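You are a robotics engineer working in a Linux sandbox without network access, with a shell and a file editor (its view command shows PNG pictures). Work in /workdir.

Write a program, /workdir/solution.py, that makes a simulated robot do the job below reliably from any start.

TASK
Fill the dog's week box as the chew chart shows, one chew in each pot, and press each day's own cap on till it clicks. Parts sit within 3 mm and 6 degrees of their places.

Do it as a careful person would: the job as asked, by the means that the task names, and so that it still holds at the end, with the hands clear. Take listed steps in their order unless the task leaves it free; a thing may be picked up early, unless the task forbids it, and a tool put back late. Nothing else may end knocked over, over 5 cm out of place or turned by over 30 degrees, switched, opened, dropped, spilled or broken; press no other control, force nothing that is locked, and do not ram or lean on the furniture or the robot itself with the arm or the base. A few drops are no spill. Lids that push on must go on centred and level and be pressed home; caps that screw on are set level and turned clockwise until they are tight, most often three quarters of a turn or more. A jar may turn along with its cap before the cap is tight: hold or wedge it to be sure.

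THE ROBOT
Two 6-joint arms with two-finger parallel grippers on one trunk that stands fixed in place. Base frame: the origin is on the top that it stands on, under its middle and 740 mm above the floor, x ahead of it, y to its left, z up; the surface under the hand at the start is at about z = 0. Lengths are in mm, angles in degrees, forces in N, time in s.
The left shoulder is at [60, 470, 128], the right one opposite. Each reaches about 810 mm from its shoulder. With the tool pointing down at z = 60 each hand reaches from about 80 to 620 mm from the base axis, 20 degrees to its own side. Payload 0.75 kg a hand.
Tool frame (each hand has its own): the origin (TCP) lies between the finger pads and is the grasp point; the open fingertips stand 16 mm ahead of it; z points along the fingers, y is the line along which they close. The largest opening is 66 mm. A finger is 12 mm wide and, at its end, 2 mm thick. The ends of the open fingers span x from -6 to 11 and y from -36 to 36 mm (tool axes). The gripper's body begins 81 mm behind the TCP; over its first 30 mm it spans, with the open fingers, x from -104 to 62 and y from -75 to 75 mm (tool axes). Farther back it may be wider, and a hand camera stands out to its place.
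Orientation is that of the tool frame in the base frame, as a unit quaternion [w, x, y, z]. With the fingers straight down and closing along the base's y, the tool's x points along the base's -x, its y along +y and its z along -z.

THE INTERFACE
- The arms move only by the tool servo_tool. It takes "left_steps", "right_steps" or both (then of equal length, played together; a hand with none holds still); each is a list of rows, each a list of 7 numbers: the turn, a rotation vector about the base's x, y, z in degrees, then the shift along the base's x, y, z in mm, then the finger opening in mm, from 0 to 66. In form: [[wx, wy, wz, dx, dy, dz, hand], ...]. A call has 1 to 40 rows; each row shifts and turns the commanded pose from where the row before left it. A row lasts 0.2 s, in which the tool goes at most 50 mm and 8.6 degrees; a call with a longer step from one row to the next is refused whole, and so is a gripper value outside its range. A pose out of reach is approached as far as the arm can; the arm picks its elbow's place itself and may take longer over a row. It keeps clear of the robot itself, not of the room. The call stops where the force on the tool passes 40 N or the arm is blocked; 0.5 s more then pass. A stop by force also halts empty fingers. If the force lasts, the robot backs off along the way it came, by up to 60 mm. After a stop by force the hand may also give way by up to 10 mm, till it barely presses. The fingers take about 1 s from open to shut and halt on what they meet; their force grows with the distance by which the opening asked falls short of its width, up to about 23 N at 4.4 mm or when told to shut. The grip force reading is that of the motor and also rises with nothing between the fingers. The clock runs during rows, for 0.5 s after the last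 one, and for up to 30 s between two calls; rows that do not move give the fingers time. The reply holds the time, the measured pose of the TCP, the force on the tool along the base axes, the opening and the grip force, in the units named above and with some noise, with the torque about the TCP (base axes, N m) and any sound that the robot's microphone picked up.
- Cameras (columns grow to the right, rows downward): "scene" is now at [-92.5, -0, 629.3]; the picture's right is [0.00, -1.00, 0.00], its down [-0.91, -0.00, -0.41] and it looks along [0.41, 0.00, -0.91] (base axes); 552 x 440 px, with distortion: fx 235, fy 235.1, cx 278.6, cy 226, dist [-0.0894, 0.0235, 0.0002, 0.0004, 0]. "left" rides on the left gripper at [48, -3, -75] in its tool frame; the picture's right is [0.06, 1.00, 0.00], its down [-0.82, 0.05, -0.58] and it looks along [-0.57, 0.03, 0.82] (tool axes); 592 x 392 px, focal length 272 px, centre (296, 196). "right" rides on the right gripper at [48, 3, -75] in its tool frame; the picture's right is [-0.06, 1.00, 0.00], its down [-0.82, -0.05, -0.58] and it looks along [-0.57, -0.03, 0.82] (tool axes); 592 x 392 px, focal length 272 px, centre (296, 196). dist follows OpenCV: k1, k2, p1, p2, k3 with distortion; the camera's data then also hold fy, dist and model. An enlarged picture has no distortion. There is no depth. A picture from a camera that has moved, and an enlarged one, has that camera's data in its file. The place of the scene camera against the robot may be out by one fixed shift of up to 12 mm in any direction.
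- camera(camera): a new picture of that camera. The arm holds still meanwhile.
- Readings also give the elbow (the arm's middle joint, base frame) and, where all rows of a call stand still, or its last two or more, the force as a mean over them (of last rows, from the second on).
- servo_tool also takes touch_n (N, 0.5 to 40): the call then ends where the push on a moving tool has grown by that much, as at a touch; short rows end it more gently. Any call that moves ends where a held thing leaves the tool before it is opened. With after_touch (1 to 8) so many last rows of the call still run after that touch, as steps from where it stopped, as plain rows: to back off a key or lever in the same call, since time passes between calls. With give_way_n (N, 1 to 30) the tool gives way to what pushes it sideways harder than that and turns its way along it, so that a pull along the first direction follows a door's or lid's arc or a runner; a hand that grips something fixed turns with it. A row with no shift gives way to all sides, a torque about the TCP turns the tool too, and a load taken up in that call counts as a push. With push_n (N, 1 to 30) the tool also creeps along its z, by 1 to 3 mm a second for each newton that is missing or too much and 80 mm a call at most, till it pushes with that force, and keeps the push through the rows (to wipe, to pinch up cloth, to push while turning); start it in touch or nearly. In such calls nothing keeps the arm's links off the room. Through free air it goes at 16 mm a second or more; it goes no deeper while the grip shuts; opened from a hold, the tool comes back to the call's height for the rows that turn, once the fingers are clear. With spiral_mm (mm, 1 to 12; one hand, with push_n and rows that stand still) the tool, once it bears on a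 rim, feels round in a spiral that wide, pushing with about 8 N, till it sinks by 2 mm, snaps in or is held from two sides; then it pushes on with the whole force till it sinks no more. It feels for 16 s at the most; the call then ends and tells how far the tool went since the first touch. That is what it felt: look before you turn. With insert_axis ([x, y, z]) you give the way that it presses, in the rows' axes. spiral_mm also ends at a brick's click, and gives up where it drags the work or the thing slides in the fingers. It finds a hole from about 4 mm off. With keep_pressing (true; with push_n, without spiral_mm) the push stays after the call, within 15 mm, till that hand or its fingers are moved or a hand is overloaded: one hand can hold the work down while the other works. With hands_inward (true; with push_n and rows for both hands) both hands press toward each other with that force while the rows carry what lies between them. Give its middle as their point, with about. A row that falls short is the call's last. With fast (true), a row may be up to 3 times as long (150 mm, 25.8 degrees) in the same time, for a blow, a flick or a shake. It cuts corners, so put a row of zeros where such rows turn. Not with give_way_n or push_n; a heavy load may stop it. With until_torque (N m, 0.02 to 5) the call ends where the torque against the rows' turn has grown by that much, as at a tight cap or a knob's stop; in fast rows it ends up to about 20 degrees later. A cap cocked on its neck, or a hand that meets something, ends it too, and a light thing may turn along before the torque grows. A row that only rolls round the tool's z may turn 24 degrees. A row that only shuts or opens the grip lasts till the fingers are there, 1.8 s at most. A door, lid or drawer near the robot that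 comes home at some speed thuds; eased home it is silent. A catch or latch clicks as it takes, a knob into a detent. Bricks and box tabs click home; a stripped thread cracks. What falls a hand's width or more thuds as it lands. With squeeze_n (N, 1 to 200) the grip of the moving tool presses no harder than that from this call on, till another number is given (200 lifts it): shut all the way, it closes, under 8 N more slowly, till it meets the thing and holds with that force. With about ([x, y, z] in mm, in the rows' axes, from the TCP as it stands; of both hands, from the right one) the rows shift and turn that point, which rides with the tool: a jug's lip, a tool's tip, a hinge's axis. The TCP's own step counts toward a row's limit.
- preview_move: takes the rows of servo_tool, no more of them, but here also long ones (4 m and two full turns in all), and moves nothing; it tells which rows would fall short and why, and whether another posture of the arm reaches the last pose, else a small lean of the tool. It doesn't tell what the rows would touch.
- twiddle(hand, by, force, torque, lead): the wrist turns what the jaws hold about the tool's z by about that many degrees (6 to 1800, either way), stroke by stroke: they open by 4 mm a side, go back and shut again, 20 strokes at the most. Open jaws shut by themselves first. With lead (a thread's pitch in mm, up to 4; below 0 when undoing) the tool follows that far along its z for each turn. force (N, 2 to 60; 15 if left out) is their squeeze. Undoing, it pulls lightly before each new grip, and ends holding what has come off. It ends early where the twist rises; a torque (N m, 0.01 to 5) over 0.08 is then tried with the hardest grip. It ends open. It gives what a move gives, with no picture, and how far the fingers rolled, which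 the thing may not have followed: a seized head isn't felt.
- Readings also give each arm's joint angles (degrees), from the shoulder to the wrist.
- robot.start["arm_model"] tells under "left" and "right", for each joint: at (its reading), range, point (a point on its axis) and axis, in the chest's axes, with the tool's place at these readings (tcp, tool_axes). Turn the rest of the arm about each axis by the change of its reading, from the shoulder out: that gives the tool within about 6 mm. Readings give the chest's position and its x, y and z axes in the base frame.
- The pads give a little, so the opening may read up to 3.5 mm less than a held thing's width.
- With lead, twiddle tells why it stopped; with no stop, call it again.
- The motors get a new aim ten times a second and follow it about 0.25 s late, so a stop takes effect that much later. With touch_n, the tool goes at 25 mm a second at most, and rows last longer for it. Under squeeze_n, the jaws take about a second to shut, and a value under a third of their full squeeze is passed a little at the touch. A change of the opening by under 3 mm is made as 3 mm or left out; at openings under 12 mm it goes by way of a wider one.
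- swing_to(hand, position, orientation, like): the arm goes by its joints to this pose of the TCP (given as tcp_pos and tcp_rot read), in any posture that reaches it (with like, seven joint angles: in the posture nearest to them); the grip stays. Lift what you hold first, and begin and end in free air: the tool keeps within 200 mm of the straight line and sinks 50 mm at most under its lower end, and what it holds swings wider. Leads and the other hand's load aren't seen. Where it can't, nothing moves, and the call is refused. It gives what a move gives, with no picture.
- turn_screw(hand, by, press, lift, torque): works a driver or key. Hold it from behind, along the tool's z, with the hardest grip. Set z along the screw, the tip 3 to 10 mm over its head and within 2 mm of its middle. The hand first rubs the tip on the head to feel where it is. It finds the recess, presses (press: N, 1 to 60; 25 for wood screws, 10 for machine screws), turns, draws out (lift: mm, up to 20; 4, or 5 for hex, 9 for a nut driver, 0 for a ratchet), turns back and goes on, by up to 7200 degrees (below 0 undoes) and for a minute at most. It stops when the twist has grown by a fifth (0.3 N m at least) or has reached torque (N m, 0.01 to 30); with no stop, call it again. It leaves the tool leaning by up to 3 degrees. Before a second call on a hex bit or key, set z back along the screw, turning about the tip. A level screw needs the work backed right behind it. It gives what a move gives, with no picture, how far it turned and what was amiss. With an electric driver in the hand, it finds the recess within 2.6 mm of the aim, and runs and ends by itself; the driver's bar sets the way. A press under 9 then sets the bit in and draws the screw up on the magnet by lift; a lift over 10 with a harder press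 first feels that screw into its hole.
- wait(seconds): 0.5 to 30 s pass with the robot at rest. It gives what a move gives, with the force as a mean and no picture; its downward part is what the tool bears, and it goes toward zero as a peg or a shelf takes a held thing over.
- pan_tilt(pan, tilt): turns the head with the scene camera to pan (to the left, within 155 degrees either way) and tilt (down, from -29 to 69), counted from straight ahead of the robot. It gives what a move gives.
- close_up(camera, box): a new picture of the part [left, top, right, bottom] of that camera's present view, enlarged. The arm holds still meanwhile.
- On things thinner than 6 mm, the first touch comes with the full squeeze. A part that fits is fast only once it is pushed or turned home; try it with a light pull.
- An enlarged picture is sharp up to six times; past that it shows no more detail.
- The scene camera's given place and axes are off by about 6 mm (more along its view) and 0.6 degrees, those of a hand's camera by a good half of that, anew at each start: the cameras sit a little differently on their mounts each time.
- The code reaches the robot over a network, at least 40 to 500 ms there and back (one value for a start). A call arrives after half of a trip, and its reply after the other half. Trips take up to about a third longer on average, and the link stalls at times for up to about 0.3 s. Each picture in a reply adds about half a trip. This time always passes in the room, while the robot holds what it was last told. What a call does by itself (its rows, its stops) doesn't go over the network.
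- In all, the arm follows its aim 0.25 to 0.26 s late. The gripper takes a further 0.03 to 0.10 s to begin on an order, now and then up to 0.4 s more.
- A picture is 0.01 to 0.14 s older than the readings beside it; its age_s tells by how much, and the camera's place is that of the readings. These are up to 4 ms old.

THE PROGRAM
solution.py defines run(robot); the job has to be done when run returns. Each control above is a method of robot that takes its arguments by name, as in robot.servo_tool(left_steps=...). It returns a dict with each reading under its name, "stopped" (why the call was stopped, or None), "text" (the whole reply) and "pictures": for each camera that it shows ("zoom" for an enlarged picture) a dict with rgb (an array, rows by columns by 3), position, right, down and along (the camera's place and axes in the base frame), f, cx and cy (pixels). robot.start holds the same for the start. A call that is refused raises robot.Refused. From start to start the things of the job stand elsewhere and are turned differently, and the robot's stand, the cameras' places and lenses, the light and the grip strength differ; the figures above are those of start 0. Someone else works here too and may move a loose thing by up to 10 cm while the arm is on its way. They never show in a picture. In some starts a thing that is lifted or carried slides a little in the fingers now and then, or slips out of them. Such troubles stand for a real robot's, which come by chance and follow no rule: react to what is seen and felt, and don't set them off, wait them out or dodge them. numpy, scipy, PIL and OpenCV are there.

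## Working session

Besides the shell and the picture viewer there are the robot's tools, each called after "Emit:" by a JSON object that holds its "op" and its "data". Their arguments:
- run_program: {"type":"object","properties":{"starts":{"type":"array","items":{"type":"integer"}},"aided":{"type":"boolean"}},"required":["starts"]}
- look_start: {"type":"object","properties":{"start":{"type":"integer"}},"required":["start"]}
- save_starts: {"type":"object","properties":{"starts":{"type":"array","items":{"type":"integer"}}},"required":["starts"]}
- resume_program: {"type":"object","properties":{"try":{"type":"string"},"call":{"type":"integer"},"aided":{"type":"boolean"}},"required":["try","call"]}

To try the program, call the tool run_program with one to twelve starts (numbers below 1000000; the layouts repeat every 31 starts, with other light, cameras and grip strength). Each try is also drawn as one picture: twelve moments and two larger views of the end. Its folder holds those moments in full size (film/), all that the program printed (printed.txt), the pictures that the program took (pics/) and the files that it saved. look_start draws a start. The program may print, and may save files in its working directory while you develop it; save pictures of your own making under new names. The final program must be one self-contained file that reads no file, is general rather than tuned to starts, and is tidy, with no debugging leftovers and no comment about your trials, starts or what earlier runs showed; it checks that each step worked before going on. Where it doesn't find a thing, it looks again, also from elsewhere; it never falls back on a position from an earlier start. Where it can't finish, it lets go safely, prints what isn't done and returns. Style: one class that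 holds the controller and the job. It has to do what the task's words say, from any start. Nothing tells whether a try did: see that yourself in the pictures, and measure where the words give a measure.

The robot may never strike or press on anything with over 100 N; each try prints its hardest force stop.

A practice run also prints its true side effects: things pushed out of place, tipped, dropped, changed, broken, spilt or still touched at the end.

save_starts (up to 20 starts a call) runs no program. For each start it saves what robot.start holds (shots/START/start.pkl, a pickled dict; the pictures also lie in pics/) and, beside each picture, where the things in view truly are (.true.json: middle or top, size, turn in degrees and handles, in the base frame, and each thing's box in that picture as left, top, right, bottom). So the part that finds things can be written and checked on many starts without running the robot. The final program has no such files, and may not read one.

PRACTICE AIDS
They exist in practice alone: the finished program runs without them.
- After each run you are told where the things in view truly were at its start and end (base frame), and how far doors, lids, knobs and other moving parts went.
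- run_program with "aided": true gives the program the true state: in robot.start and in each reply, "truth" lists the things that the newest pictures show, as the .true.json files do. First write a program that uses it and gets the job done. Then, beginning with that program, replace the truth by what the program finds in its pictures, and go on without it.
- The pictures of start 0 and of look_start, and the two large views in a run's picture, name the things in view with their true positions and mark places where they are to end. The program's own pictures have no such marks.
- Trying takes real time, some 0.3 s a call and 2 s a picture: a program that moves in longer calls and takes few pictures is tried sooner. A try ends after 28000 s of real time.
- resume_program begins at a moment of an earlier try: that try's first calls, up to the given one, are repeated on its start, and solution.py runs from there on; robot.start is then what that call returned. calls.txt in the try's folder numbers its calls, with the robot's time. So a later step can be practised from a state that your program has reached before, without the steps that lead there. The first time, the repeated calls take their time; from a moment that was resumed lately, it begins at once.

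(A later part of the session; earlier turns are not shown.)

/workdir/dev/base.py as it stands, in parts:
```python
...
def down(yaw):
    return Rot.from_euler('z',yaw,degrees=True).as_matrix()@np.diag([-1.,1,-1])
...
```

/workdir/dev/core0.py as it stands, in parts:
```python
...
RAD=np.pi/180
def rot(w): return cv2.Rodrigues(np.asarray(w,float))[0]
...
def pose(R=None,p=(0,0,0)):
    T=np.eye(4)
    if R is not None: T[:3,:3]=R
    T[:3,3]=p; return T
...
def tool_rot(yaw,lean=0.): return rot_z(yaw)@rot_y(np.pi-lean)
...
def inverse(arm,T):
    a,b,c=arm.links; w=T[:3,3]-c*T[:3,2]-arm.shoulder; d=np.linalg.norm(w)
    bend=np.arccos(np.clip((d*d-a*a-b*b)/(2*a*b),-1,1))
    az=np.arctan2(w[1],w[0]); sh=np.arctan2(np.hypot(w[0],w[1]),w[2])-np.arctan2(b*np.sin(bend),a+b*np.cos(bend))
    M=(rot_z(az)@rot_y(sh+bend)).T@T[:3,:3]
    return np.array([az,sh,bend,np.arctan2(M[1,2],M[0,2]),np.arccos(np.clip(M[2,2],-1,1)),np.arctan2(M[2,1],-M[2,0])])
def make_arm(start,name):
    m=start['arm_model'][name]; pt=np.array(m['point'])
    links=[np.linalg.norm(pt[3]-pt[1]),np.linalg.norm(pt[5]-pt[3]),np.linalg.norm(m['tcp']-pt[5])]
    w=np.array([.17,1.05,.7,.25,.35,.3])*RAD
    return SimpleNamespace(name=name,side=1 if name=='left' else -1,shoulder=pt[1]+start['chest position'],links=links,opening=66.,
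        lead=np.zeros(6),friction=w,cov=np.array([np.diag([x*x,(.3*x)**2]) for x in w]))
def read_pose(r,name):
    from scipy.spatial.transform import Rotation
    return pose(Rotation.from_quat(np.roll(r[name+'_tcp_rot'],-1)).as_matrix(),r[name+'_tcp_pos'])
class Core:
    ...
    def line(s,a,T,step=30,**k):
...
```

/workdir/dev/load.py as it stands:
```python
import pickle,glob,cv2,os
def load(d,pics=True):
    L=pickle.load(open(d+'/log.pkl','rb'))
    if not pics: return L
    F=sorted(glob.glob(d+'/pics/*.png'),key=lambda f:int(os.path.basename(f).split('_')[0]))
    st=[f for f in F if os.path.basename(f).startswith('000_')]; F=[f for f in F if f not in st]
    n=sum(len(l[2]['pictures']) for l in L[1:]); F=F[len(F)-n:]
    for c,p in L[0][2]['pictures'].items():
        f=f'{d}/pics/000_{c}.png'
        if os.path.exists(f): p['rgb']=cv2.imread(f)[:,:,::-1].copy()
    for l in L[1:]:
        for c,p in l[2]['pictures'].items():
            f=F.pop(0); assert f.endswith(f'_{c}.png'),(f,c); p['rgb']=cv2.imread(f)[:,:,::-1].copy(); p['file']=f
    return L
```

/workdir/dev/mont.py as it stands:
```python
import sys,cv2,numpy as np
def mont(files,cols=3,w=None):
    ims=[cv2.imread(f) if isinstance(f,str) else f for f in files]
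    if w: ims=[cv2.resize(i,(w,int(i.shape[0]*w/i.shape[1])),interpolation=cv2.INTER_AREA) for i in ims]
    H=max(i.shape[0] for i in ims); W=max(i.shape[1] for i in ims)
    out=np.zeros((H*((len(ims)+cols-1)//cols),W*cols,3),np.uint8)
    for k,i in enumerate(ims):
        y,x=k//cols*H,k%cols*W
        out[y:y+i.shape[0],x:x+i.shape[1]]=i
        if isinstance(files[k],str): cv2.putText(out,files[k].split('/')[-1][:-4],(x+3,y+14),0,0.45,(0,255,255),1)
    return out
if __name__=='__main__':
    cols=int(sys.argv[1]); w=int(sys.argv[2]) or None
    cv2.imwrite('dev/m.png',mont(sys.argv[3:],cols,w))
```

```bash
cd /workdir; ls runs; d=$(ls -d runs/* | tail -1); head -60 $d/dev.txt
```

```text
002_start1
004_start0
005_start0
006_start0
007_start19
007_start24
007_start26
007_start29
007_start3
007_start7
left [  1.1  -3.6 -11.9] [ 0.39  2.46 -1.7  -1.09  0.96  0.05] [0.17 1.   0.66 0.25 0.35 0.29] None
left [ 0.4  0.7 -3.1] [ 0.21 -0.02  0.64 -0.34 -0.71  0.27] [0.17 0.99 0.37 0.25 0.11 0.29] None
left [ 0.6  0.  -1.8] [ 0.19  0.23  0.   -0.37 -0.03  0.4 ] [0.16 1.01 0.37 0.2  0.11 0.29] None
left [ 2.5 -0.3  3.9] [ 0.08 -0.15 -0.54  0.47  0.4  -0.54] [0.16 1.   0.39 0.11 0.04 0.15] None
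left [-0.7  0.5  1.9] [-0.09 -0.23 -0.01  0.1   0.26  0.03] [0.16 1.08 0.38 0.13 0.04 0.14] None
left [-1.5  1.3  0.7] [-0.04 -0.17  0.11 -0.12  0.41  0.32] [0.16 1.08 0.37 0.13 0.11 0.14] None
left [-1.3 -0.5  0.5] [-0.12 -0.13  0.13 -0.13 -0.14  0.11] [0.16 1.08 0.37 0.13 0.09 0.14] None
left [-4.   0.9 -4.7] [-0.36 -0.61  2.04  0.   -1.43 -0.06] [0.15 1.09 0.39 0.13 0.1  0.14] None
left [ 3.9 -1.4  6.7] [ 0.52  0.2  -1.57 -0.26  1.5   0.06] [0.15 1.1  0.4  0.13 0.11 0.14] None
left [-0.9  0.3  1.3] [-0.05 -0.3   0.21 -0.11 -0.08 -0.02] [0.15 1.1  0.4  0.13 0.11 0.14] None
left [-1.3 -0.2  1.8] [-0.21 -0.47  0.36  0.05 -0.43 -0.05] [0.15 1.1  0.4  0.13 0.11 0.14] None
left [-0.8  0.4 -1. ] [-0.03 -0.11  0.38 -0.16 -0.34 -0.07] [0.15 1.1  0.51 0.13 0.17 0.14] None
left [ 1.5 -0.1 -1.8] [ 0.04  0.11  0.16  0.3  -0.42  0.54] [0.15 1.09 0.51 0.13 0.17 0.14] None
left [-1.7 -0.6 -1.8] [-0.11  0.37 -0.34 -0.2   0.28 -0.35] [0.15 1.08 0.51 0.13 0.17 0.16] None
left [-2.3 -0.5  3.4] [-0.54 -0.45  0.02  0.59  0.27 -0.77] [0.16 1.02 0.51 0.13 0.17 0.15] None
left [2.3 0.6 0.2] [-0.23  0.   -0.03  1.27 -0.04 -0.32] [0.14 1.02 0.5  0.14 0.17 0.15] None
left [ 1.6 -3.8 -0.8] [ 0.    1.18 -1.77 -0.03  1.01 -0.13] [0.14 1.47 0.44 0.14 0.16 0.15] None
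left [-0.9  1.4 10.2] [ 0.29 -1.71 -0.18 -0.27  0.73  0.47] [0.14 1.4  0.44 0.14 0.17 0.15] None
left [-1.2  2.2 -5.5] [ 0.29  1.18 -0.09 -0.15  0.39  0.14] [0.15 1.16 0.44 0.14 0.17 0.15] None
left [-0.8 -0.3 -2.4] [-0.32  0.24  0.23  0.4  -0.38 -0.37] [0.15 1.15 0.48 0.14 0.19 0.12] None
left [ 0.4 -0.9  6. ] [ 0.16 -1.34  0.03 -0.48  0.18  0.29] [0.15 0.93 0.47 0.14 0.19 0.11] None
left [ 0.3 -1.4 -1.3] [-0.38  0.54 -0.37  0.33  0.23 -0.53] [0.12 0.83 0.44 0.14 0.18 0.08] None
left [-0.1 -0.3 -0.7] [ 0.13  0.25 -0.13 -0.31  0.18  0.03] [0.12 0.88 0.43 0.14 0.18 0.07] None
right [ 2.4 -2.1 -8.8] [-0.75  1.03 -0.34  1.44  0.74 -0.84] [0.17 1.04 0.7  0.25 0.34 0.3 ] None
right [-1.6 -0.5 -5.8] [ 0.27  0.45  0.16 -0.44  0.09  0.16] [0.17 1.26 0.7  0.12 0.38 0.24] None
right [-3.6  0.  12.3] [ 0.39 -1.83 -0.46  0.32  1.45 -0.09] [0.18 1.19 0.79 0.12 0.36 0.24] None
right [ 2.2 -1.2 -8.1] [-0.31  0.85 -0.07  0.25 -0.06 -0.07] [0.18 1.13 0.78 0.12 0.36 0.24] None
right [-0.8 -2.1 -5.7] [ 0.07  0.27  0.48 -0.28 -0.08 -0.05] [0.18 1.24 0.78 0.12 0.36 0.24] None
right [-0.3 -0.4 -3.1] [-0.01  0.07  0.5   0.11 -0.57 -0.22] [0.18 1.25 0.56 0.12 0.36 0.24] None
right [1.2 2.4 4.6] [ 0.05 -0.02 -0.76 -0.25  0.24 -0.08] [0.18 1.25 0.38 0.12 0.36 0.24] None
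right [-1.9  2.7  9.8] [ 0.39 -1.1  -0.43  0.03  0.5   0.2 ] [0.2  1.22 0.39 0.12 0.36 0.25] None
right [  1.   -1.4 -11.1] [-0.06  0.91  0.32 -0.23 -0.23  0.04] [0.2  1.17 0.4  0.12 0.36 0.25] None
right [0.2 2.8 5.6] [ 0.04  0.31 -1.58  0.1   0.77  0.18] [0.2  1.28 0.38 0.12 0.36 0.25] None
right [ 0.6  1.  -5.3] [-0.06  0.03  1.    0.11 -1.36 -0.25] [ 0.2   1.28  0.12  0.12 -0.06  0.25] None
right [ 1.2 -0.9 -1.8] [-0.09  0.09  0.15 -0.15 -0.04  0.01] [ 0.2   1.26  0.14  0.12 -0.06  0.25] None
right [2.1 1.6 3.3] [-0.25  0.48 -1.46  0.37  0.98 -0.22] [ 0.18  1.29  0.19  0.12 -0.02  0.23] None
right [ 2.4  1.1 14.3] [-1.16 -1.22 -1.31  1.23  2.6  -0.88] [ 0.18  1.26  0.19  0.12 -0.02  0.23] None
right [-10.4  -7.7 -16.8] [ 0.12 -1.8   6.19  1.76 -4.2  -0.53] [ 0.18  1.36  0.2   0.13 -0.02  0.24] None
right [ 0.8 -1.7 -0.9] [-0.81  1.47 -2.4   1.83  3.1   0.08] [0.17 1.32 0.2  0.1  0.01 0.24] None
right [0.8 2.  2.8] [-0.01  0.11 -0.66  0.08  0.03  0.2 ] [0.17 1.37 0.2  0.12 0.   0.18] None
right [-0.2  2.9 16.7] [ 1.99 -2.43 -1.45 -1.61  2.47  2.06] [0.17 1.3  0.21 0.12 0.   0.18] None
right [-4.2 -0.1 -3.1] [ 0.06  0.66  0.12  0.2   0.7  -0.25] [0.17 1.02 0.21 0.1  0.04 0.15] None
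right [-0.6 -1.1  1.7] [-0.21 -0.49  0.06 -0.03  0.21  0.05] [0.17 0.87 0.22 0.1  0.03 0.15] None
right [ 1.5 -1.3 -6.4] [-0.24  0.78  0.13 -0.06 -0.4  -0.08] [0.17 0.85 0.22 0.1  0.03 0.15] None
right [-0.6  0.6  1.2] [ 0.03 -0.01 -0.24  0.21  0.43 -0.04] [0.17 0.85 0.27 0.1  0.06 0.15] None
right [-0.6  0.8 -4.9] [ 0.08  0.53  0.21  0.13 -0.41 -0.15] [0.17 1.02 0.29 0.1  0.08 0.15] None
right [ 1.1  0.7 -3.8] [ 0.    0.66 -0.38 -0.11  0.02 -0.06] [0.17 0.99 0.28 0.1  0.08 0.15] None
right [-0.6 -0.5  2.1] [ 0.03 -0.36  0.21 -0.05  0.05 -0.08] [0.17 0.99 0.26 0.1  0.09 0.15] None
right [ 0.1  0.6 -4.1] [ 0.02  0.36  0.18  0.05 -0.44 -0.13] [0.17 1.08 0.27 0.1  0.11 0.15] None
```

```bash
cd /workdir; cat > dev/fr2.py <<'E'
import sys,numpy as np
from core0 import *
from load import load
from scipy.optimize import least_squares
np.set_printoptions(linewidth=200,suppress=True,precision=2)
def series(L,h):
    a=make_arm(L[0][2],h);T0=read_pose(L[0][2],h);dp=np.zeros(3);dR=np.eye(3);S=[]
    for n,k,r,tag in L[1:]:
        if n=='servo_tool' and h+'_steps' in k:
            hist=[]
            for row in k[h+'_steps']: dp=dp+row[3:6];dR=rot(np.array(row[:3])*RAD)@dR;hist.append((dp,dR))
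            S.append((hist,inverse(a,read_pose(r,h)),r))
    return a,T0,S
if __name__=='__main__':
  for d in sys.argv[2:]:
    L=load(d,False)
    for h in('left','right'):
        a,T0,S=series(L,h);Q=np.array([s[1] for s in S])
        def qc(e,x): return inverse(a,pose(x[1]@tool_rot(0),T0[:3,3]+e[:3]+x[0]))
        way=np.sign(np.diff(np.vstack([inverse(a,T0),Q]),axis=0)); big=abs(np.diff(np.vstack([inverse(a,T0),Q]),axis=0))>.5*RAD
        for i,s in enumerate(S):
            H=np.array([qc(np.zeros(3),x) for x in s[0]])
            if len(H)>3: w2=np.sign(H[-1]-H[-3]); big[i]&=(w2==way[i])
        def f(v,raw=False):
            D=(np.array([qc(v,s[0][-1]) for s in S])-Q)/RAD
            g2=np.sin(Q[:,1]);g3=np.sin(Q[:,1]+Q[:,2])
            M=v[3:9]+way*v[9:15];M[:,1]+=v[15]*(g2-.3)+v[16]*(g3-1);M[:,2]+=v[17]*(g3-1)
            return D if raw else ((D-M)*big).ravel()
        r=least_squares(lambda v:np.r_[f(v),v[:3]*.03,v[15:]*.1],np.zeros(18),loss='soft_l1',f_scale=.3);v=r.x;res=f(v).reshape(-1,6)
        print(d[-7:],h,'e',v[:3],'bias',v[3:9],'w',v[9:15],'g',v[15:],'sd',np.sqrt((res**2).sum(0)/big.sum(0)))
        if sys.argv[1]=='v' and h=='right':
            for q,w,D,e in zip(Q,way*big,f(v,True),res): print((q/RAD).round(0),w.astype(int),D,e)
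E
python3 dev/fr2.py q runs/007_*;  python3 dev/fr2.py v runs/007_start7 | tail -34
```

```text
start19 left e [0.66 1.67 3.8 ] bias [-0.05 -0.6   0.14  0.5  -0.46 -0.31] w [0.18 1.18 0.44 0.11 0.33 0.16] g [-1.95 -0.11  2.46] sd [0.11 0.19 0.28 0.18 0.35 0.19]
start19 right e [ 0.67 -2.13  9.62] bias [ 0.08 -0.62 -0.24 -0.63 -0.21  0.33] w [0.12 1.06 0.41 0.12 0.19 0.16] g [-1.62  0.43  0.58] sd [0.11 0.27 0.34 0.13 0.33 0.2 ]
start24 left e [0.09 2.59 6.41] bias [-0.06 -0.63  0.13  0.34 -0.57 -0.33] w [0.08 1.11 0.46 0.12 0.2  0.19] g [-2.08  1.26  2.04] sd [0.18 0.27 0.24 0.14 0.21 0.24]
start24 right e [-0.85 -1.18  4.95] bias [ 0.06 -0.75  0.05 -0.37 -0.15  0.5 ] w [0.2  0.96 0.46 0.02 0.26 0.06] g [-1.32  0.64  1.02] sd [0.21 0.21 0.18 0.19 0.24 0.19]
start26 left e [-0.95  2.35 12.63] bias [-0.13 -1.   -1.22  0.52  1.21 -0.31] w [0.19 1.14 0.46 0.05 0.26 0.12] g [-1.17  5.46 -3.69] sd [0.12 0.16 0.16 0.14 0.22 0.3 ]
start26 right e [ 0.01 -0.71  5.34] bias [ 0.11 -0.3  -0.2  -0.35 -0.3   0.26] w [0.16 1.17 0.49 0.17 0.24 0.17] g [-2.09  1.14  2.55] sd [0.17 0.22 0.2  0.2  0.24 0.28]
start29 left e [-0.96  1.04 10.68] bias [-0.26 -0.97 -0.53  0.55  0.25 -0.48] w [0.12 1.09 0.41 0.09 0.2  0.14] g [-1.31  1.17 -0.13] sd [0.18 0.37 0.45 0.16 0.46 0.23]
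start29 right e [ 3.92 -1.26  2.01] bias [-0.18 -0.04  0.19 -0.39 -1.02 -0.03] w [0.08 1.08 0.38 0.13 0.19 0.13] g [-2.43  0.09  5.05] sd [0.41 0.21 0.28 0.23 0.26 0.49]
_start3 left e [-0.28  0.27  7.59] bias [-0.01 -0.46 -1.22  0.17  0.67 -0.22] w [0.08 1.18 0.59 0.04 0.32 0.01] g [-1.93  1.77 -3.35] sd [0.13 0.2  0.31 0.15 0.24 0.22]
_start3 right e [ 0.01 -0.32 10.93] bias [ 0.26 -0.76 -0.42 -0.48 -0.13  0.35] w [0.05 0.97 0.44 0.08 0.23 0.15] g [-1.3  -0.39  0.55] sd [0.18 0.15 0.29 0.15 0.27 0.28]
_start7 left e [-0.77  1.71  5.51] bias [-0.19 -0.74  0.65  0.34 -0.91 -0.36] w [0.13 1.11 0.4  0.06 0.16 0.03] g [-2.18  0.32  2.65] sd [0.19 0.27 0.42 0.18 0.36 0.28]
_start7 right e [ 1.55 -1.57  8.59] bias [-0.03 -0.46 -0.85 -0.5   0.44  0.21] w [0.17 1.18 0.45 0.07 0.16 0.23] g [-1.94  1.67 -0.01] sd [0.31 0.24 0.38 0.22 0.38 0.22]
_start7 left e [-0.77  1.71  5.51] bias [-0.19 -0.74  0.65  0.34 -0.91 -0.36] w [0.13 1.11 0.4  0.06 0.16 0.03] g [-2.18  0.32  2.65] sd [0.19 0.27 0.42 0.18 0.36 0.28]
_start7 right e [ 1.55 -1.57  8.59] bias [-0.03 -0.46 -0.85 -0.5   0.44  0.21] w [0.17 1.18 0.45 0.07 0.16 0.23] g [-1.94  1.67 -0.01] sd [0.31 0.24 0.38 0.22 0.38 0.22]
[-30. -11. 107.   1.  84.  -1.] [-1  0  0  0 -1 -1] [-0.35  1.22 -2.56 -0.32  0.98 -0.12] [-0.14  0.   -0.    0.    0.7  -0.1 ]
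[ 67.  47.  49.   6.  66. -14.] [ 1  1 -1  1  0 -1] [ 0.39 -0.28 -1.47 -0.48  0.81  0.26] [ 0.25 -0.15 -0.18 -0.04  0.    0.28]
[ 68.  46.  50.   4.  65. -13.] [ 1 -1  0 -1 -1  1] [ 0.13 -2.64 -0.5  -0.57  0.16  0.67] [-0.01 -0.17 -0.   -0.   -0.12  0.24]
[ 61.   7. 106.   0.  66. -20.] [-1 -1  1 -1  1 -1] [-0.56 -1.83 -0.26 -0.6   0.86 -0.1 ] [-0.35 -0.39  0.14 -0.03  0.26 -0.08]
[ 68.  49.  56.   5.  56. -14.] [ 1  1 -1  1  0  1] [ 0.28 -0.13 -1.39 -0.8   0.44  0.89] [ 0.14  0.09 -0.09 -0.36  0.    0.46]
[ 68.  48.  57.   5.  56. -14.] [ 0 -1  1  0  0  0] [ 0.19 -2.51 -0.54 -0.72  0.62  0.41] [ 0.    0.04 -0.14 -0.    0.    0.  ]
[ 68.  47.  58.   5.  56. -14.] [ 0 -1  1  0 -1  0] [-0.08 -2.53 -0.6  -0.89  0.4   0.67] [ 0.    0.01 -0.19 -0.    0.12  0.  ]
[ 68.  47.  56.   5.  57. -14.] [ 0  0 -1  0  1  0] [-0.15 -2.36 -1.08 -0.74  0.35  0.45] [ 0.    0.    0.22 -0.   -0.26  0.  ]
[ 65.  25.  89.   0.  65. -15.] [-1 -1  1 -1  1 -1] [-0.5  -1.94 -0.3  -0.77  0.68 -0.2 ] [-0.29  0.09  0.1  -0.2   0.07 -0.18]
[ 69.  56.  36.   2.  79. -11.] [ 1  1 -1  1  1  1] [ 0.07 -0.05 -1.71 -0.33  0.82  0.27] [-0.08  0.26 -0.42  0.11  0.21 -0.16]
[ 69.  56.  34.   2.  80. -11.] [ 0  0 -1  0  1  0] [ 0.02 -2.26 -0.82 -0.43  0.34  0.1 ] [-0.    0.    0.48  0.   -0.27 -0.  ]
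[ 69.  56.  35.   2.  78. -11.] [ 0  0  1  0 -1  0] [ 0.07 -0.01 -1.26 -0.67  1.1   0.01] [ 0.    0.   -0.86 -0.    0.82  0.  ]
[ 69.  57.  33.   2.  81. -11.] [ 0  1 -1  0  1  0] [-0.24  0.07 -1.59 -0.42  0.8   0.25] [-0.    0.39 -0.3   0.    0.2  -0.  ]
[ 68.  46.  48.   5.  66. -13.] [-1 -1  1  1 -1 -1] [-0.09 -2.75  0.01 -0.7  -0.03  0.21] [ 0.11 -0.28  0.41 -0.26 -0.31  0.23]
[  47.   10.  112.   25.   60. -101.] [-1 -1  1  1  0 -1] [-0.21 -2.05  0.6   0.04 -0.29 -0.13] [-0.   -0.41  1.    0.47 -0.   -0.11]
[71. 42. 58. -3. 72. 31.] [ 1  1 -1 -1  1  1] [ 0.09  0.01 -1.59 -0.46  1.1   0.5 ] [-0.05  0.02 -0.29  0.11  0.49  0.07]
[ 63.  54.  43.  19.  73. -57.] [-1  1 -1  1  1 -1] [-0.08 -0.5  -0.55 -0.21 -0.3  -0.14] [ 0.12 -0.2   0.75  0.23 -0.9  -0.12]
[ 63.  54.  38.  18.  78. -55.] [ 0 -1 -1  0  1  1] [-0.07 -2.58 -1.07 -0.52  0.21  0.27] [ 0.    0.05  0.23  0.   -0.4  -0.16]
[ 15. -10. 122.  -2.  66.   2.] [-1 -1  1 -1  0  1] [-0.16 -0.79 -0.64 -0.47  0.77  0.12] [ 0.05  0.06 -0.24  0.1   0.   -0.31]
[ 13.  -1. 129.   0.  54.  -0.] [-1  1  1  1 -1 -1] [-0.19  0.95 -0.74 -0.52  0.23  0.17] [ 0.01 -0.05 -0.34 -0.08 -0.05  0.19]
[ 12.  -8. 123.  -0.  64.   0.] [ 0 -1 -1  0  1  0] [ 0.04 -0.3  -1.28 -0.6   0.03  0.26] [ 0.    0.66  0.02 -0.   -0.58 -0.  ]
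[40. 28. 82. -0. 70. -0.] [ 1  1 -1  0  1  0] [ 0.08  0.31 -1.3  -0.51  0.66 -0.28] [-0.07  0.03 -0.    0.    0.05 -0.  ]
[41. 31. 86.  0. 63. -0.] [ 0  1  1  0 -1  0] [ 0.05  0.14 -0.37 -0.65  0.13  0.13] [-0.    0.01  0.03 -0.   -0.15 -0.  ]
[41. 28. 82.  0. 70. -0.] [ 0 -1 -1  0  1  0] [-0.03 -1.83 -1.47 -0.73  0.85  0.16] [-0.    0.24 -0.18 -0.    0.24  0.  ]
[50. 43. 58. -0. 80. -0.] [ 1  1 -1  0  1  0] [ 0.02 -0.3  -0.93 -0.46  0.49 -0.35] [-0.12 -0.24  0.37  0.   -0.12 -0.  ]
[50. 44. 63. -0. 72. -0.] [ 0  1  1  0 -1  0] [-0.01 -0.17 -0.13 -0.36  0.11  0.04] [-0.   -0.04  0.27  0.   -0.17  0.  ]
[50. 43. 58.  0. 79. -0.] [ 0 -1 -1  0  1  0] [-0.03 -2.27 -1.39 -0.43  0.96  0.01] [ 0.    0.13 -0.09  0.    0.35  0.  ]
[-30. -11. 105.  -0.  86.  -0.] [-1  0  0  0  1  0] [ 0.89  0.58 -1.35 -0.41  0.57  0.95] [ 1.09  0.   -0.    0.   -0.04  0.  ]
```

```bash
cd /workdir
cat > dev/v1.py <<'E'
from load import load
from mont import mont
import cv2
ims=[]
for s in (19,29,7):
    L=load(f'runs/007_start{s}')
    def g(t,k=0): return [p['rgb'][:,:,::-1].copy() for l in L if l[3].startswith(t) and (t.endswith('_z') or not l[3].endswith('_z') or t in('chew ','cap ')) for p in l[2]['pictures'].values()][k]
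    ims+=[g('week box'),g('box',2),g('box_z',2),g('chew ',-1)]
cv2.imwrite('dev/m.png',mont(ims,4,480))
E
python3 dev/v1.py
```

```text
Traceback (most recent call last):
  File "/workdir/dev/v1.py", line 8, in <module>
    ims+=[g('week box'),g('box',2),g('box_z',2),g('chew ',-1)]
          ~^^^^^^^^^^^^
  File "/workdir/dev/v1.py", line 7, in g
    def g(t,k=0): return [p['rgb'][:,:,::-1].copy() for l in L if l[3].startswith(t) and (t.endswith('_z') or not l[3].endswith('_z') or t in('chew ','cap ')) for p in l[2]['pictures'].values()][k]
                         ~~~~~~~~~~~~~~~~~~~~~~~~~~~~~~~~~~~~~~~~~~~~~~~~~~~~~~~~~~~~~~~~~~~~~~~~~~~~~~~~~~~~~~~~~~~~~~~~~~~~~~~~~~~~~~~~~~~~~~~~~~~~~~~~~~~~~~~~~~~~~~~~~~~~~~~~~~~~~~~~~~~~~~~~~^^^
IndexError: list index out of range
```

View /workdir/dev/m.png

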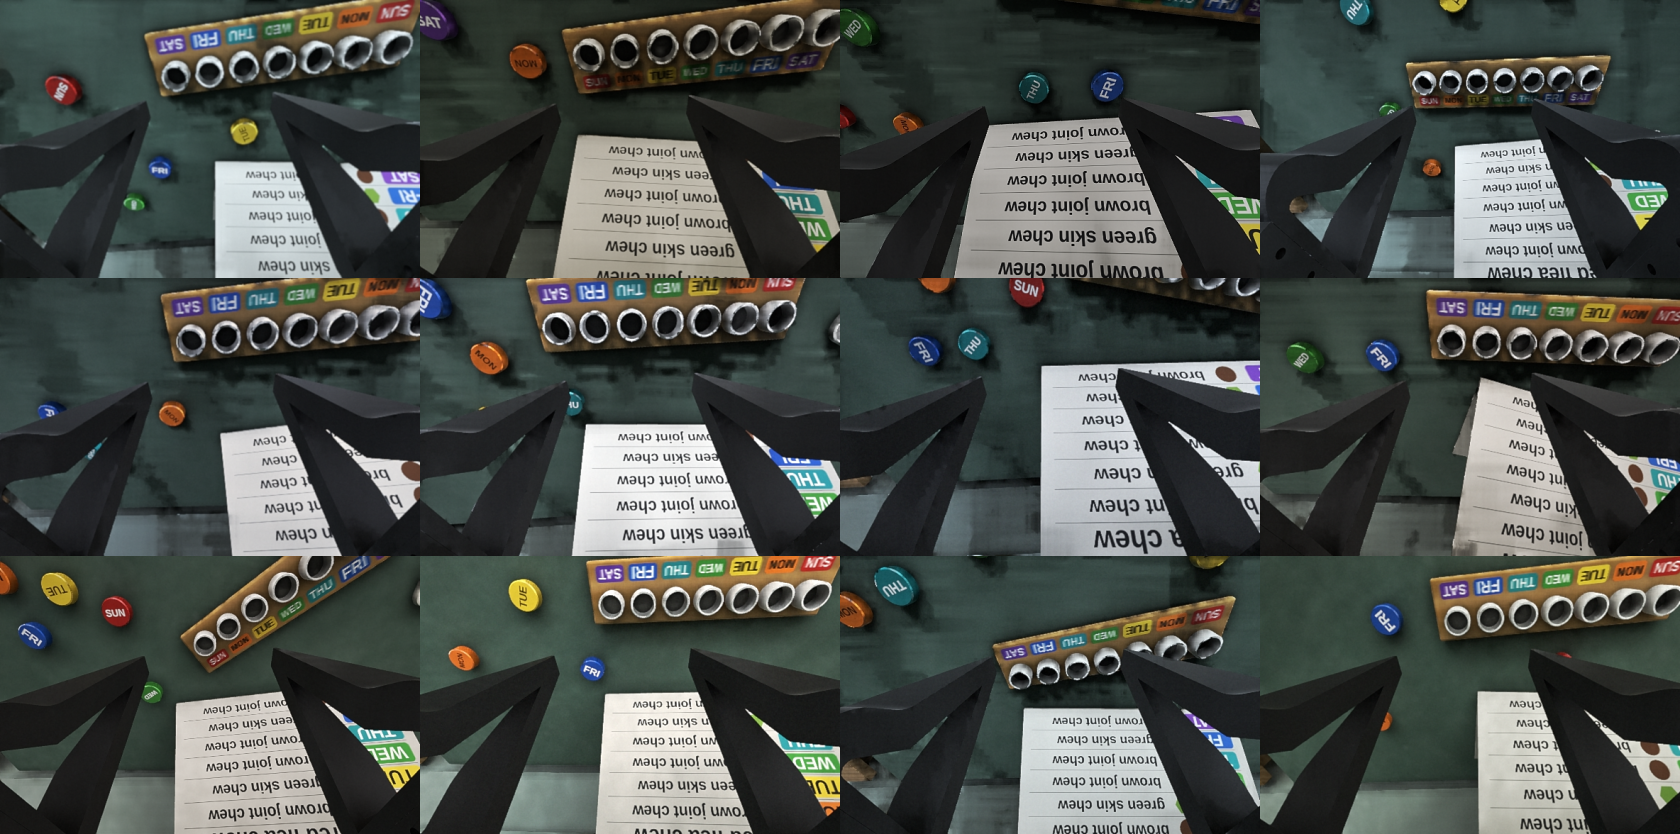

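```bash
cd /workdir; python3 - <<'E'
import sys; sys.path.insert(0,'dev')
from load import load
from mont import mont
import cv2
ims=[]
for s in (19,29,7):
    L=load(f'runs/007_start{s}')
    if s==19: print([l[3] for l in L if l[2]['pictures']]); print(L[4][2]['truth'][0])
    def g(t,k=0): return [p['rgb'][:,:,::-1].copy() for l in L if l[3]==t for p in l[2]['pictures'].values()][k]
    ims+=[g('tile',0),g('box',2),g('box_z',2),g('chew flea chew_z',-1)]
cv2.imwrite('dev/m.png',mont(ims,4,480))
E
```

```text
['', 'scene', 'tile', 'tile', 'tile', 'tile', 'fingers', 'box', 'box_z', 'box', 'box_z', 'box', 'box_z', 'boxfine', 'boxfine', 'boxfine', 'box', 'box_z', 'box', 'box_z', 'boxfine', 'boxfine', 'boxfine', 'box', 'box_z', 'box', 'box_z', 'box', 'box_z', 'box', 'box_z', 'dish', 'chew flea chew', 'chew flea chew_z', 'chew joint chew', 'chew joint chew_z', 'chew skin chew', 'chew skin chew_z', 'chew joint chew', 'chew joint chew_z', 'fingers', 'box', 'box_z', 'box', 'box_z', 'box', 'box_z', 'boxfine', 'boxfine', 'boxfine', 'box', 'box_z', 'box', 'box_z', 'boxfine', 'boxfine', 'boxfine', 'box', 'box_z', 'box', 'box_z', 'box', 'box_z', 'box', 'box_z', 'cap sunday cap', 'cap sunday cap', 'cap sunday cap_z', 'cap monday cap', 'cap monday cap', 'cap monday cap_z', 'cap wednesday cap', 'cap wednesday cap', 'cap wednesday cap_z', 'cap friday cap', 'cap friday cap', 'cap friday cap_z']
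{'name': 'week box', 'centre': [325.0, 7.0, 18.0], 'size': [340.0, 85.0, 36.0], 'yaw': -91.0, 'tilt': 0, 'foot_top_z': [0.0, 36.0]}
```

View /workdir/dev/m.png

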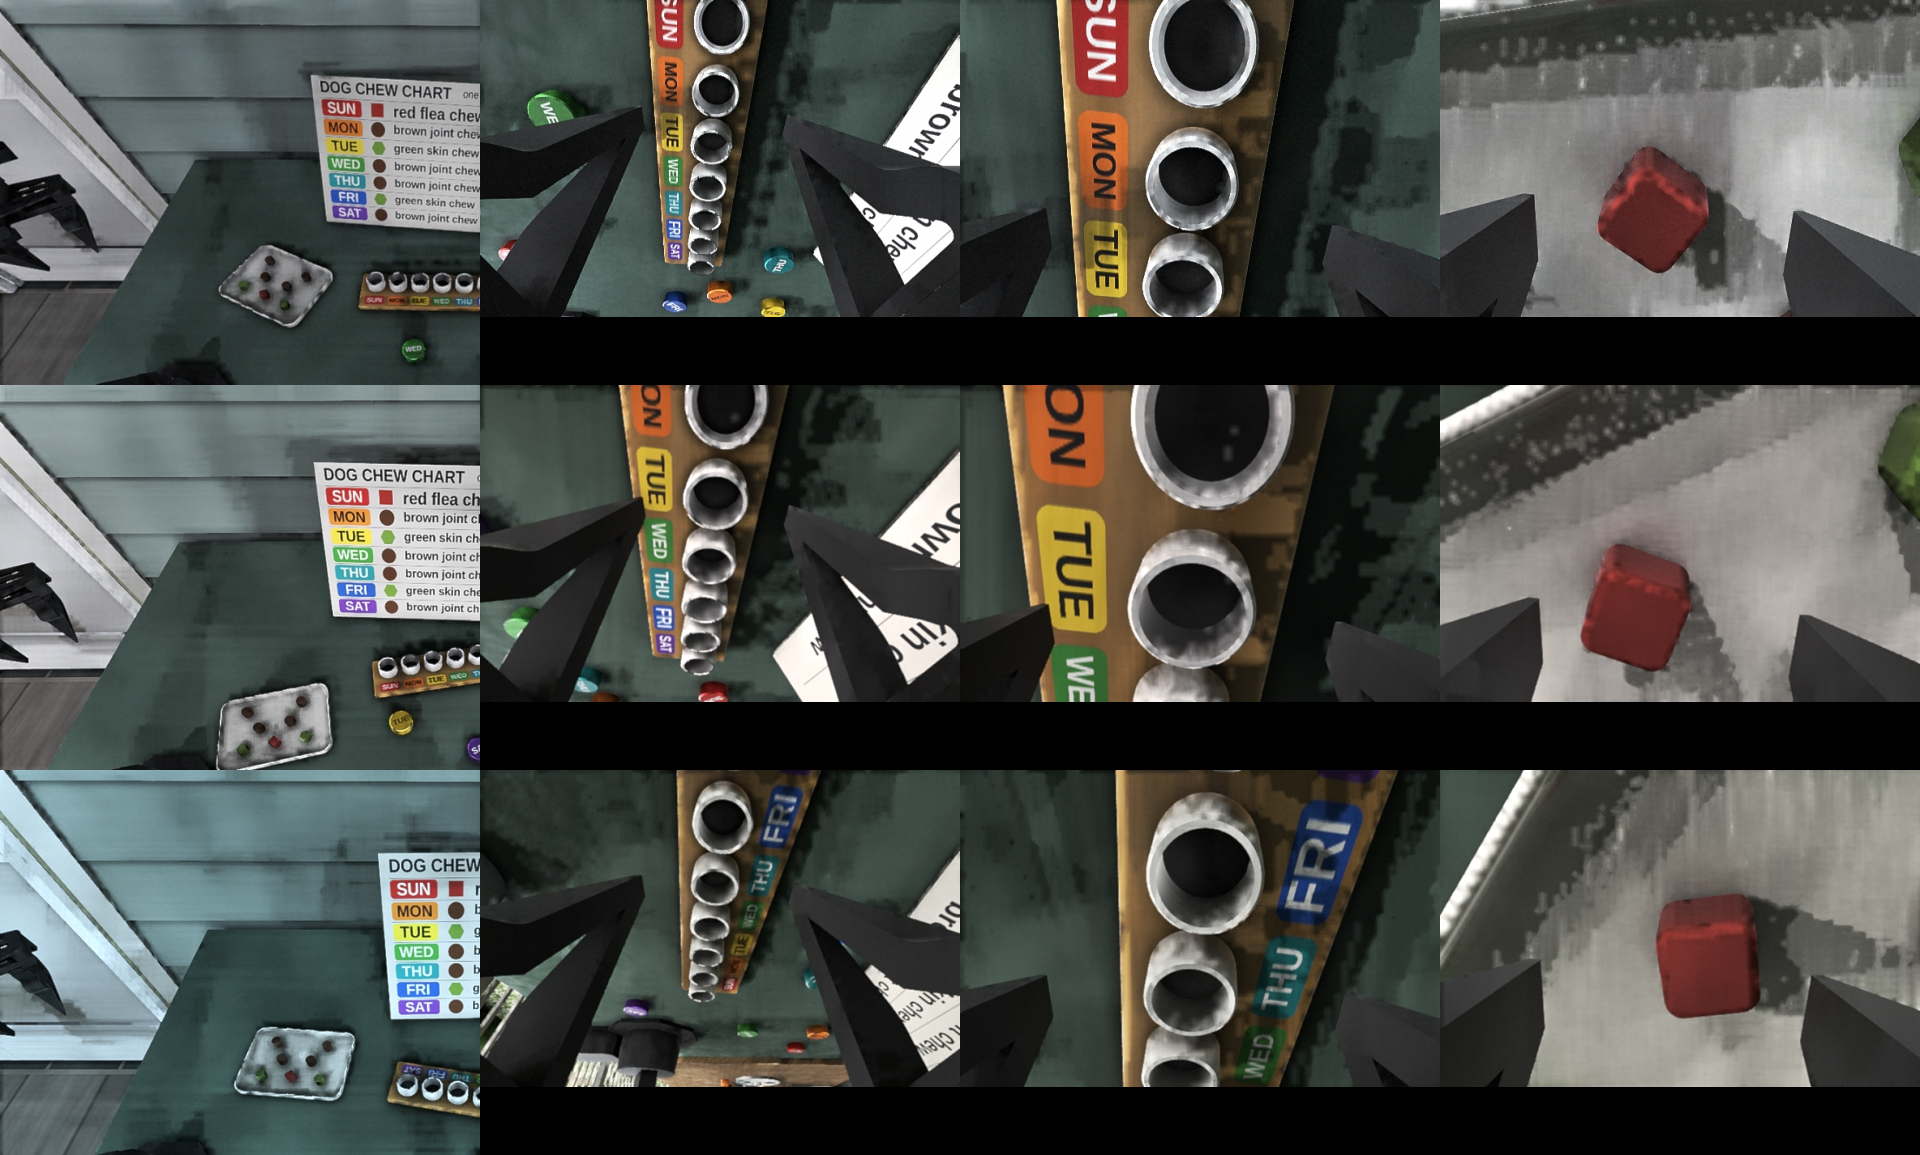

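```bash
cd /workdir; python3 - <<'E'
import sys; sys.path.insert(0,'dev')
import cv2,numpy as np,pickle
from mont import mont
P='runs/005_start0/pics/'
ims=[]
for f in ('048_right','058_right'):
    im=cv2.imread(P+f+'.png')[100:]
    im=np.clip(im.astype(float)*3.2,0,255).astype(np.uint8); im=cv2.resize(im,None,fx=2,fy=2,interpolation=cv2.INTER_CUBIC)
    for x in range(0,592,50): cv2.line(im,(x*2,0),(x*2,8),(0,0,255)); cv2.putText(im,str(x),(x*2,20),0,.4,(0,0,255))
    for y in range(100,392,50): cv2.line(im,(0,(y-100)*2),(8,(y-100)*2),(0,0,255)); cv2.putText(im,str(y),(10,(y-100)*2+4),0,.4,(0,0,255))
    ims.append(im)
cv2.imwrite('dev/m.png',mont(ims,1))
E
```

```text
(no output)
```

View /workdir/dev/m.png

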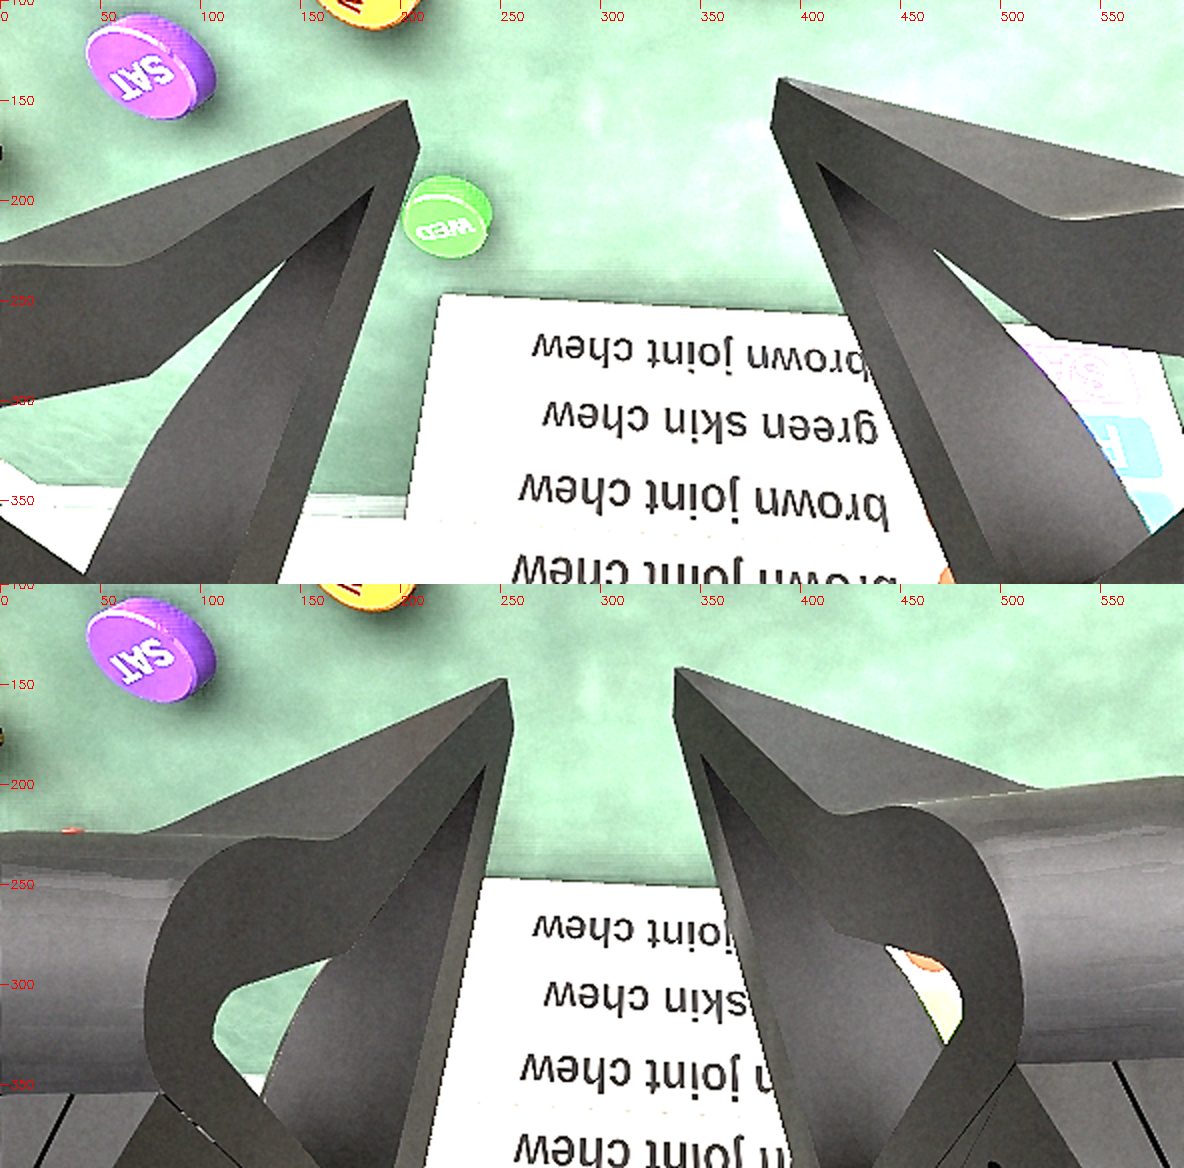

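```bash
cd /workdir; python3 - <<'E'
import numpy as np
np.set_printoptions(suppress=True,precision=1)
c=np.array([48,3,-75.]);R=np.array([[-.06,1,0],[-.82,-.05,-.58],[-.57,-.03,.82]]).T;u,_,v=np.linalg.svd(R);R=u@v
def ray(p): return R@[(p[0]-295.5)/272.1,(p[1]-195.5)/272.1,1]
def tri(obs):
    A=[];b=[]
    for p,s,w in obs:
        d=ray(p);d/=np.linalg.norm(d);P=np.eye(3)-np.outer(d,d);S=np.diag([1,s,1])
        A.append(P@S);b.append(P@(c-[0,s*w/2,0]))
    x,res,*_=np.linalg.lstsq(np.vstack(A),np.concatenate(b),rcond=None);return x,np.sqrt(res)
for n,P in dict(A=[(203.5,150),(390,139),(253,147),(338,141.5)],B=[(210,173),(385,164),(257,171),(337,167)],K=[(65,232),(528,210),(170,226),(417,215)],far=[(140,392),(476,392),(213,392),(396,392)]).items():
    print(n,tri(list(zip(P,(-1,1,-1,1),(66,66,30,30)))))
# outer near edge: plane through camera, intersect the planes
from scipy.optimize import least_squares
L=[((0,221),(200,150),-1,66),((592,188),(393,139),1,66),((72,224),(250,147),-1,30),((520,202),(341,141.5),1,30)]
for z in(16,6,-4,-14,-24,-34):
    def f(x): return [ (lambda n:n@(np.array([x[0],s*(x[1]+w/2),z])-c)/np.linalg.norm(n))(np.cross(ray(a),ray(b))) for a,b,s,w in L]
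    r=least_squares(f,[5,5]);print(z,r.x,r.fun)
E
```

```text
A (array([ 6.8,  0.6, 16. ]), array([1.5]))
B (array([-3.6,  0.6, 16.7]), array([1.2]))
K (array([ 18.1,   6.1, -39.8]), array([1.]))
far (array([-27.2,   6.8, -48.9]), array([1.6]))
16 [6.3 3.1] [-0.1 -0.3 -0.4 -0.2]
6 [8.3 7.5] [-0.1 -0.3 -0.3 -0.2]
-4 [10.4 11.9] [-0.1 -0.3 -0.3 -0.2]
-14 [12.4 16.4] [-0.1 -0.3 -0.3 -0.1]
-24 [14.4 20.8] [-0.1 -0.2 -0.2 -0.1]
-34 [16.5 25.2] [-0.1 -0.2 -0.2 -0.1]
```

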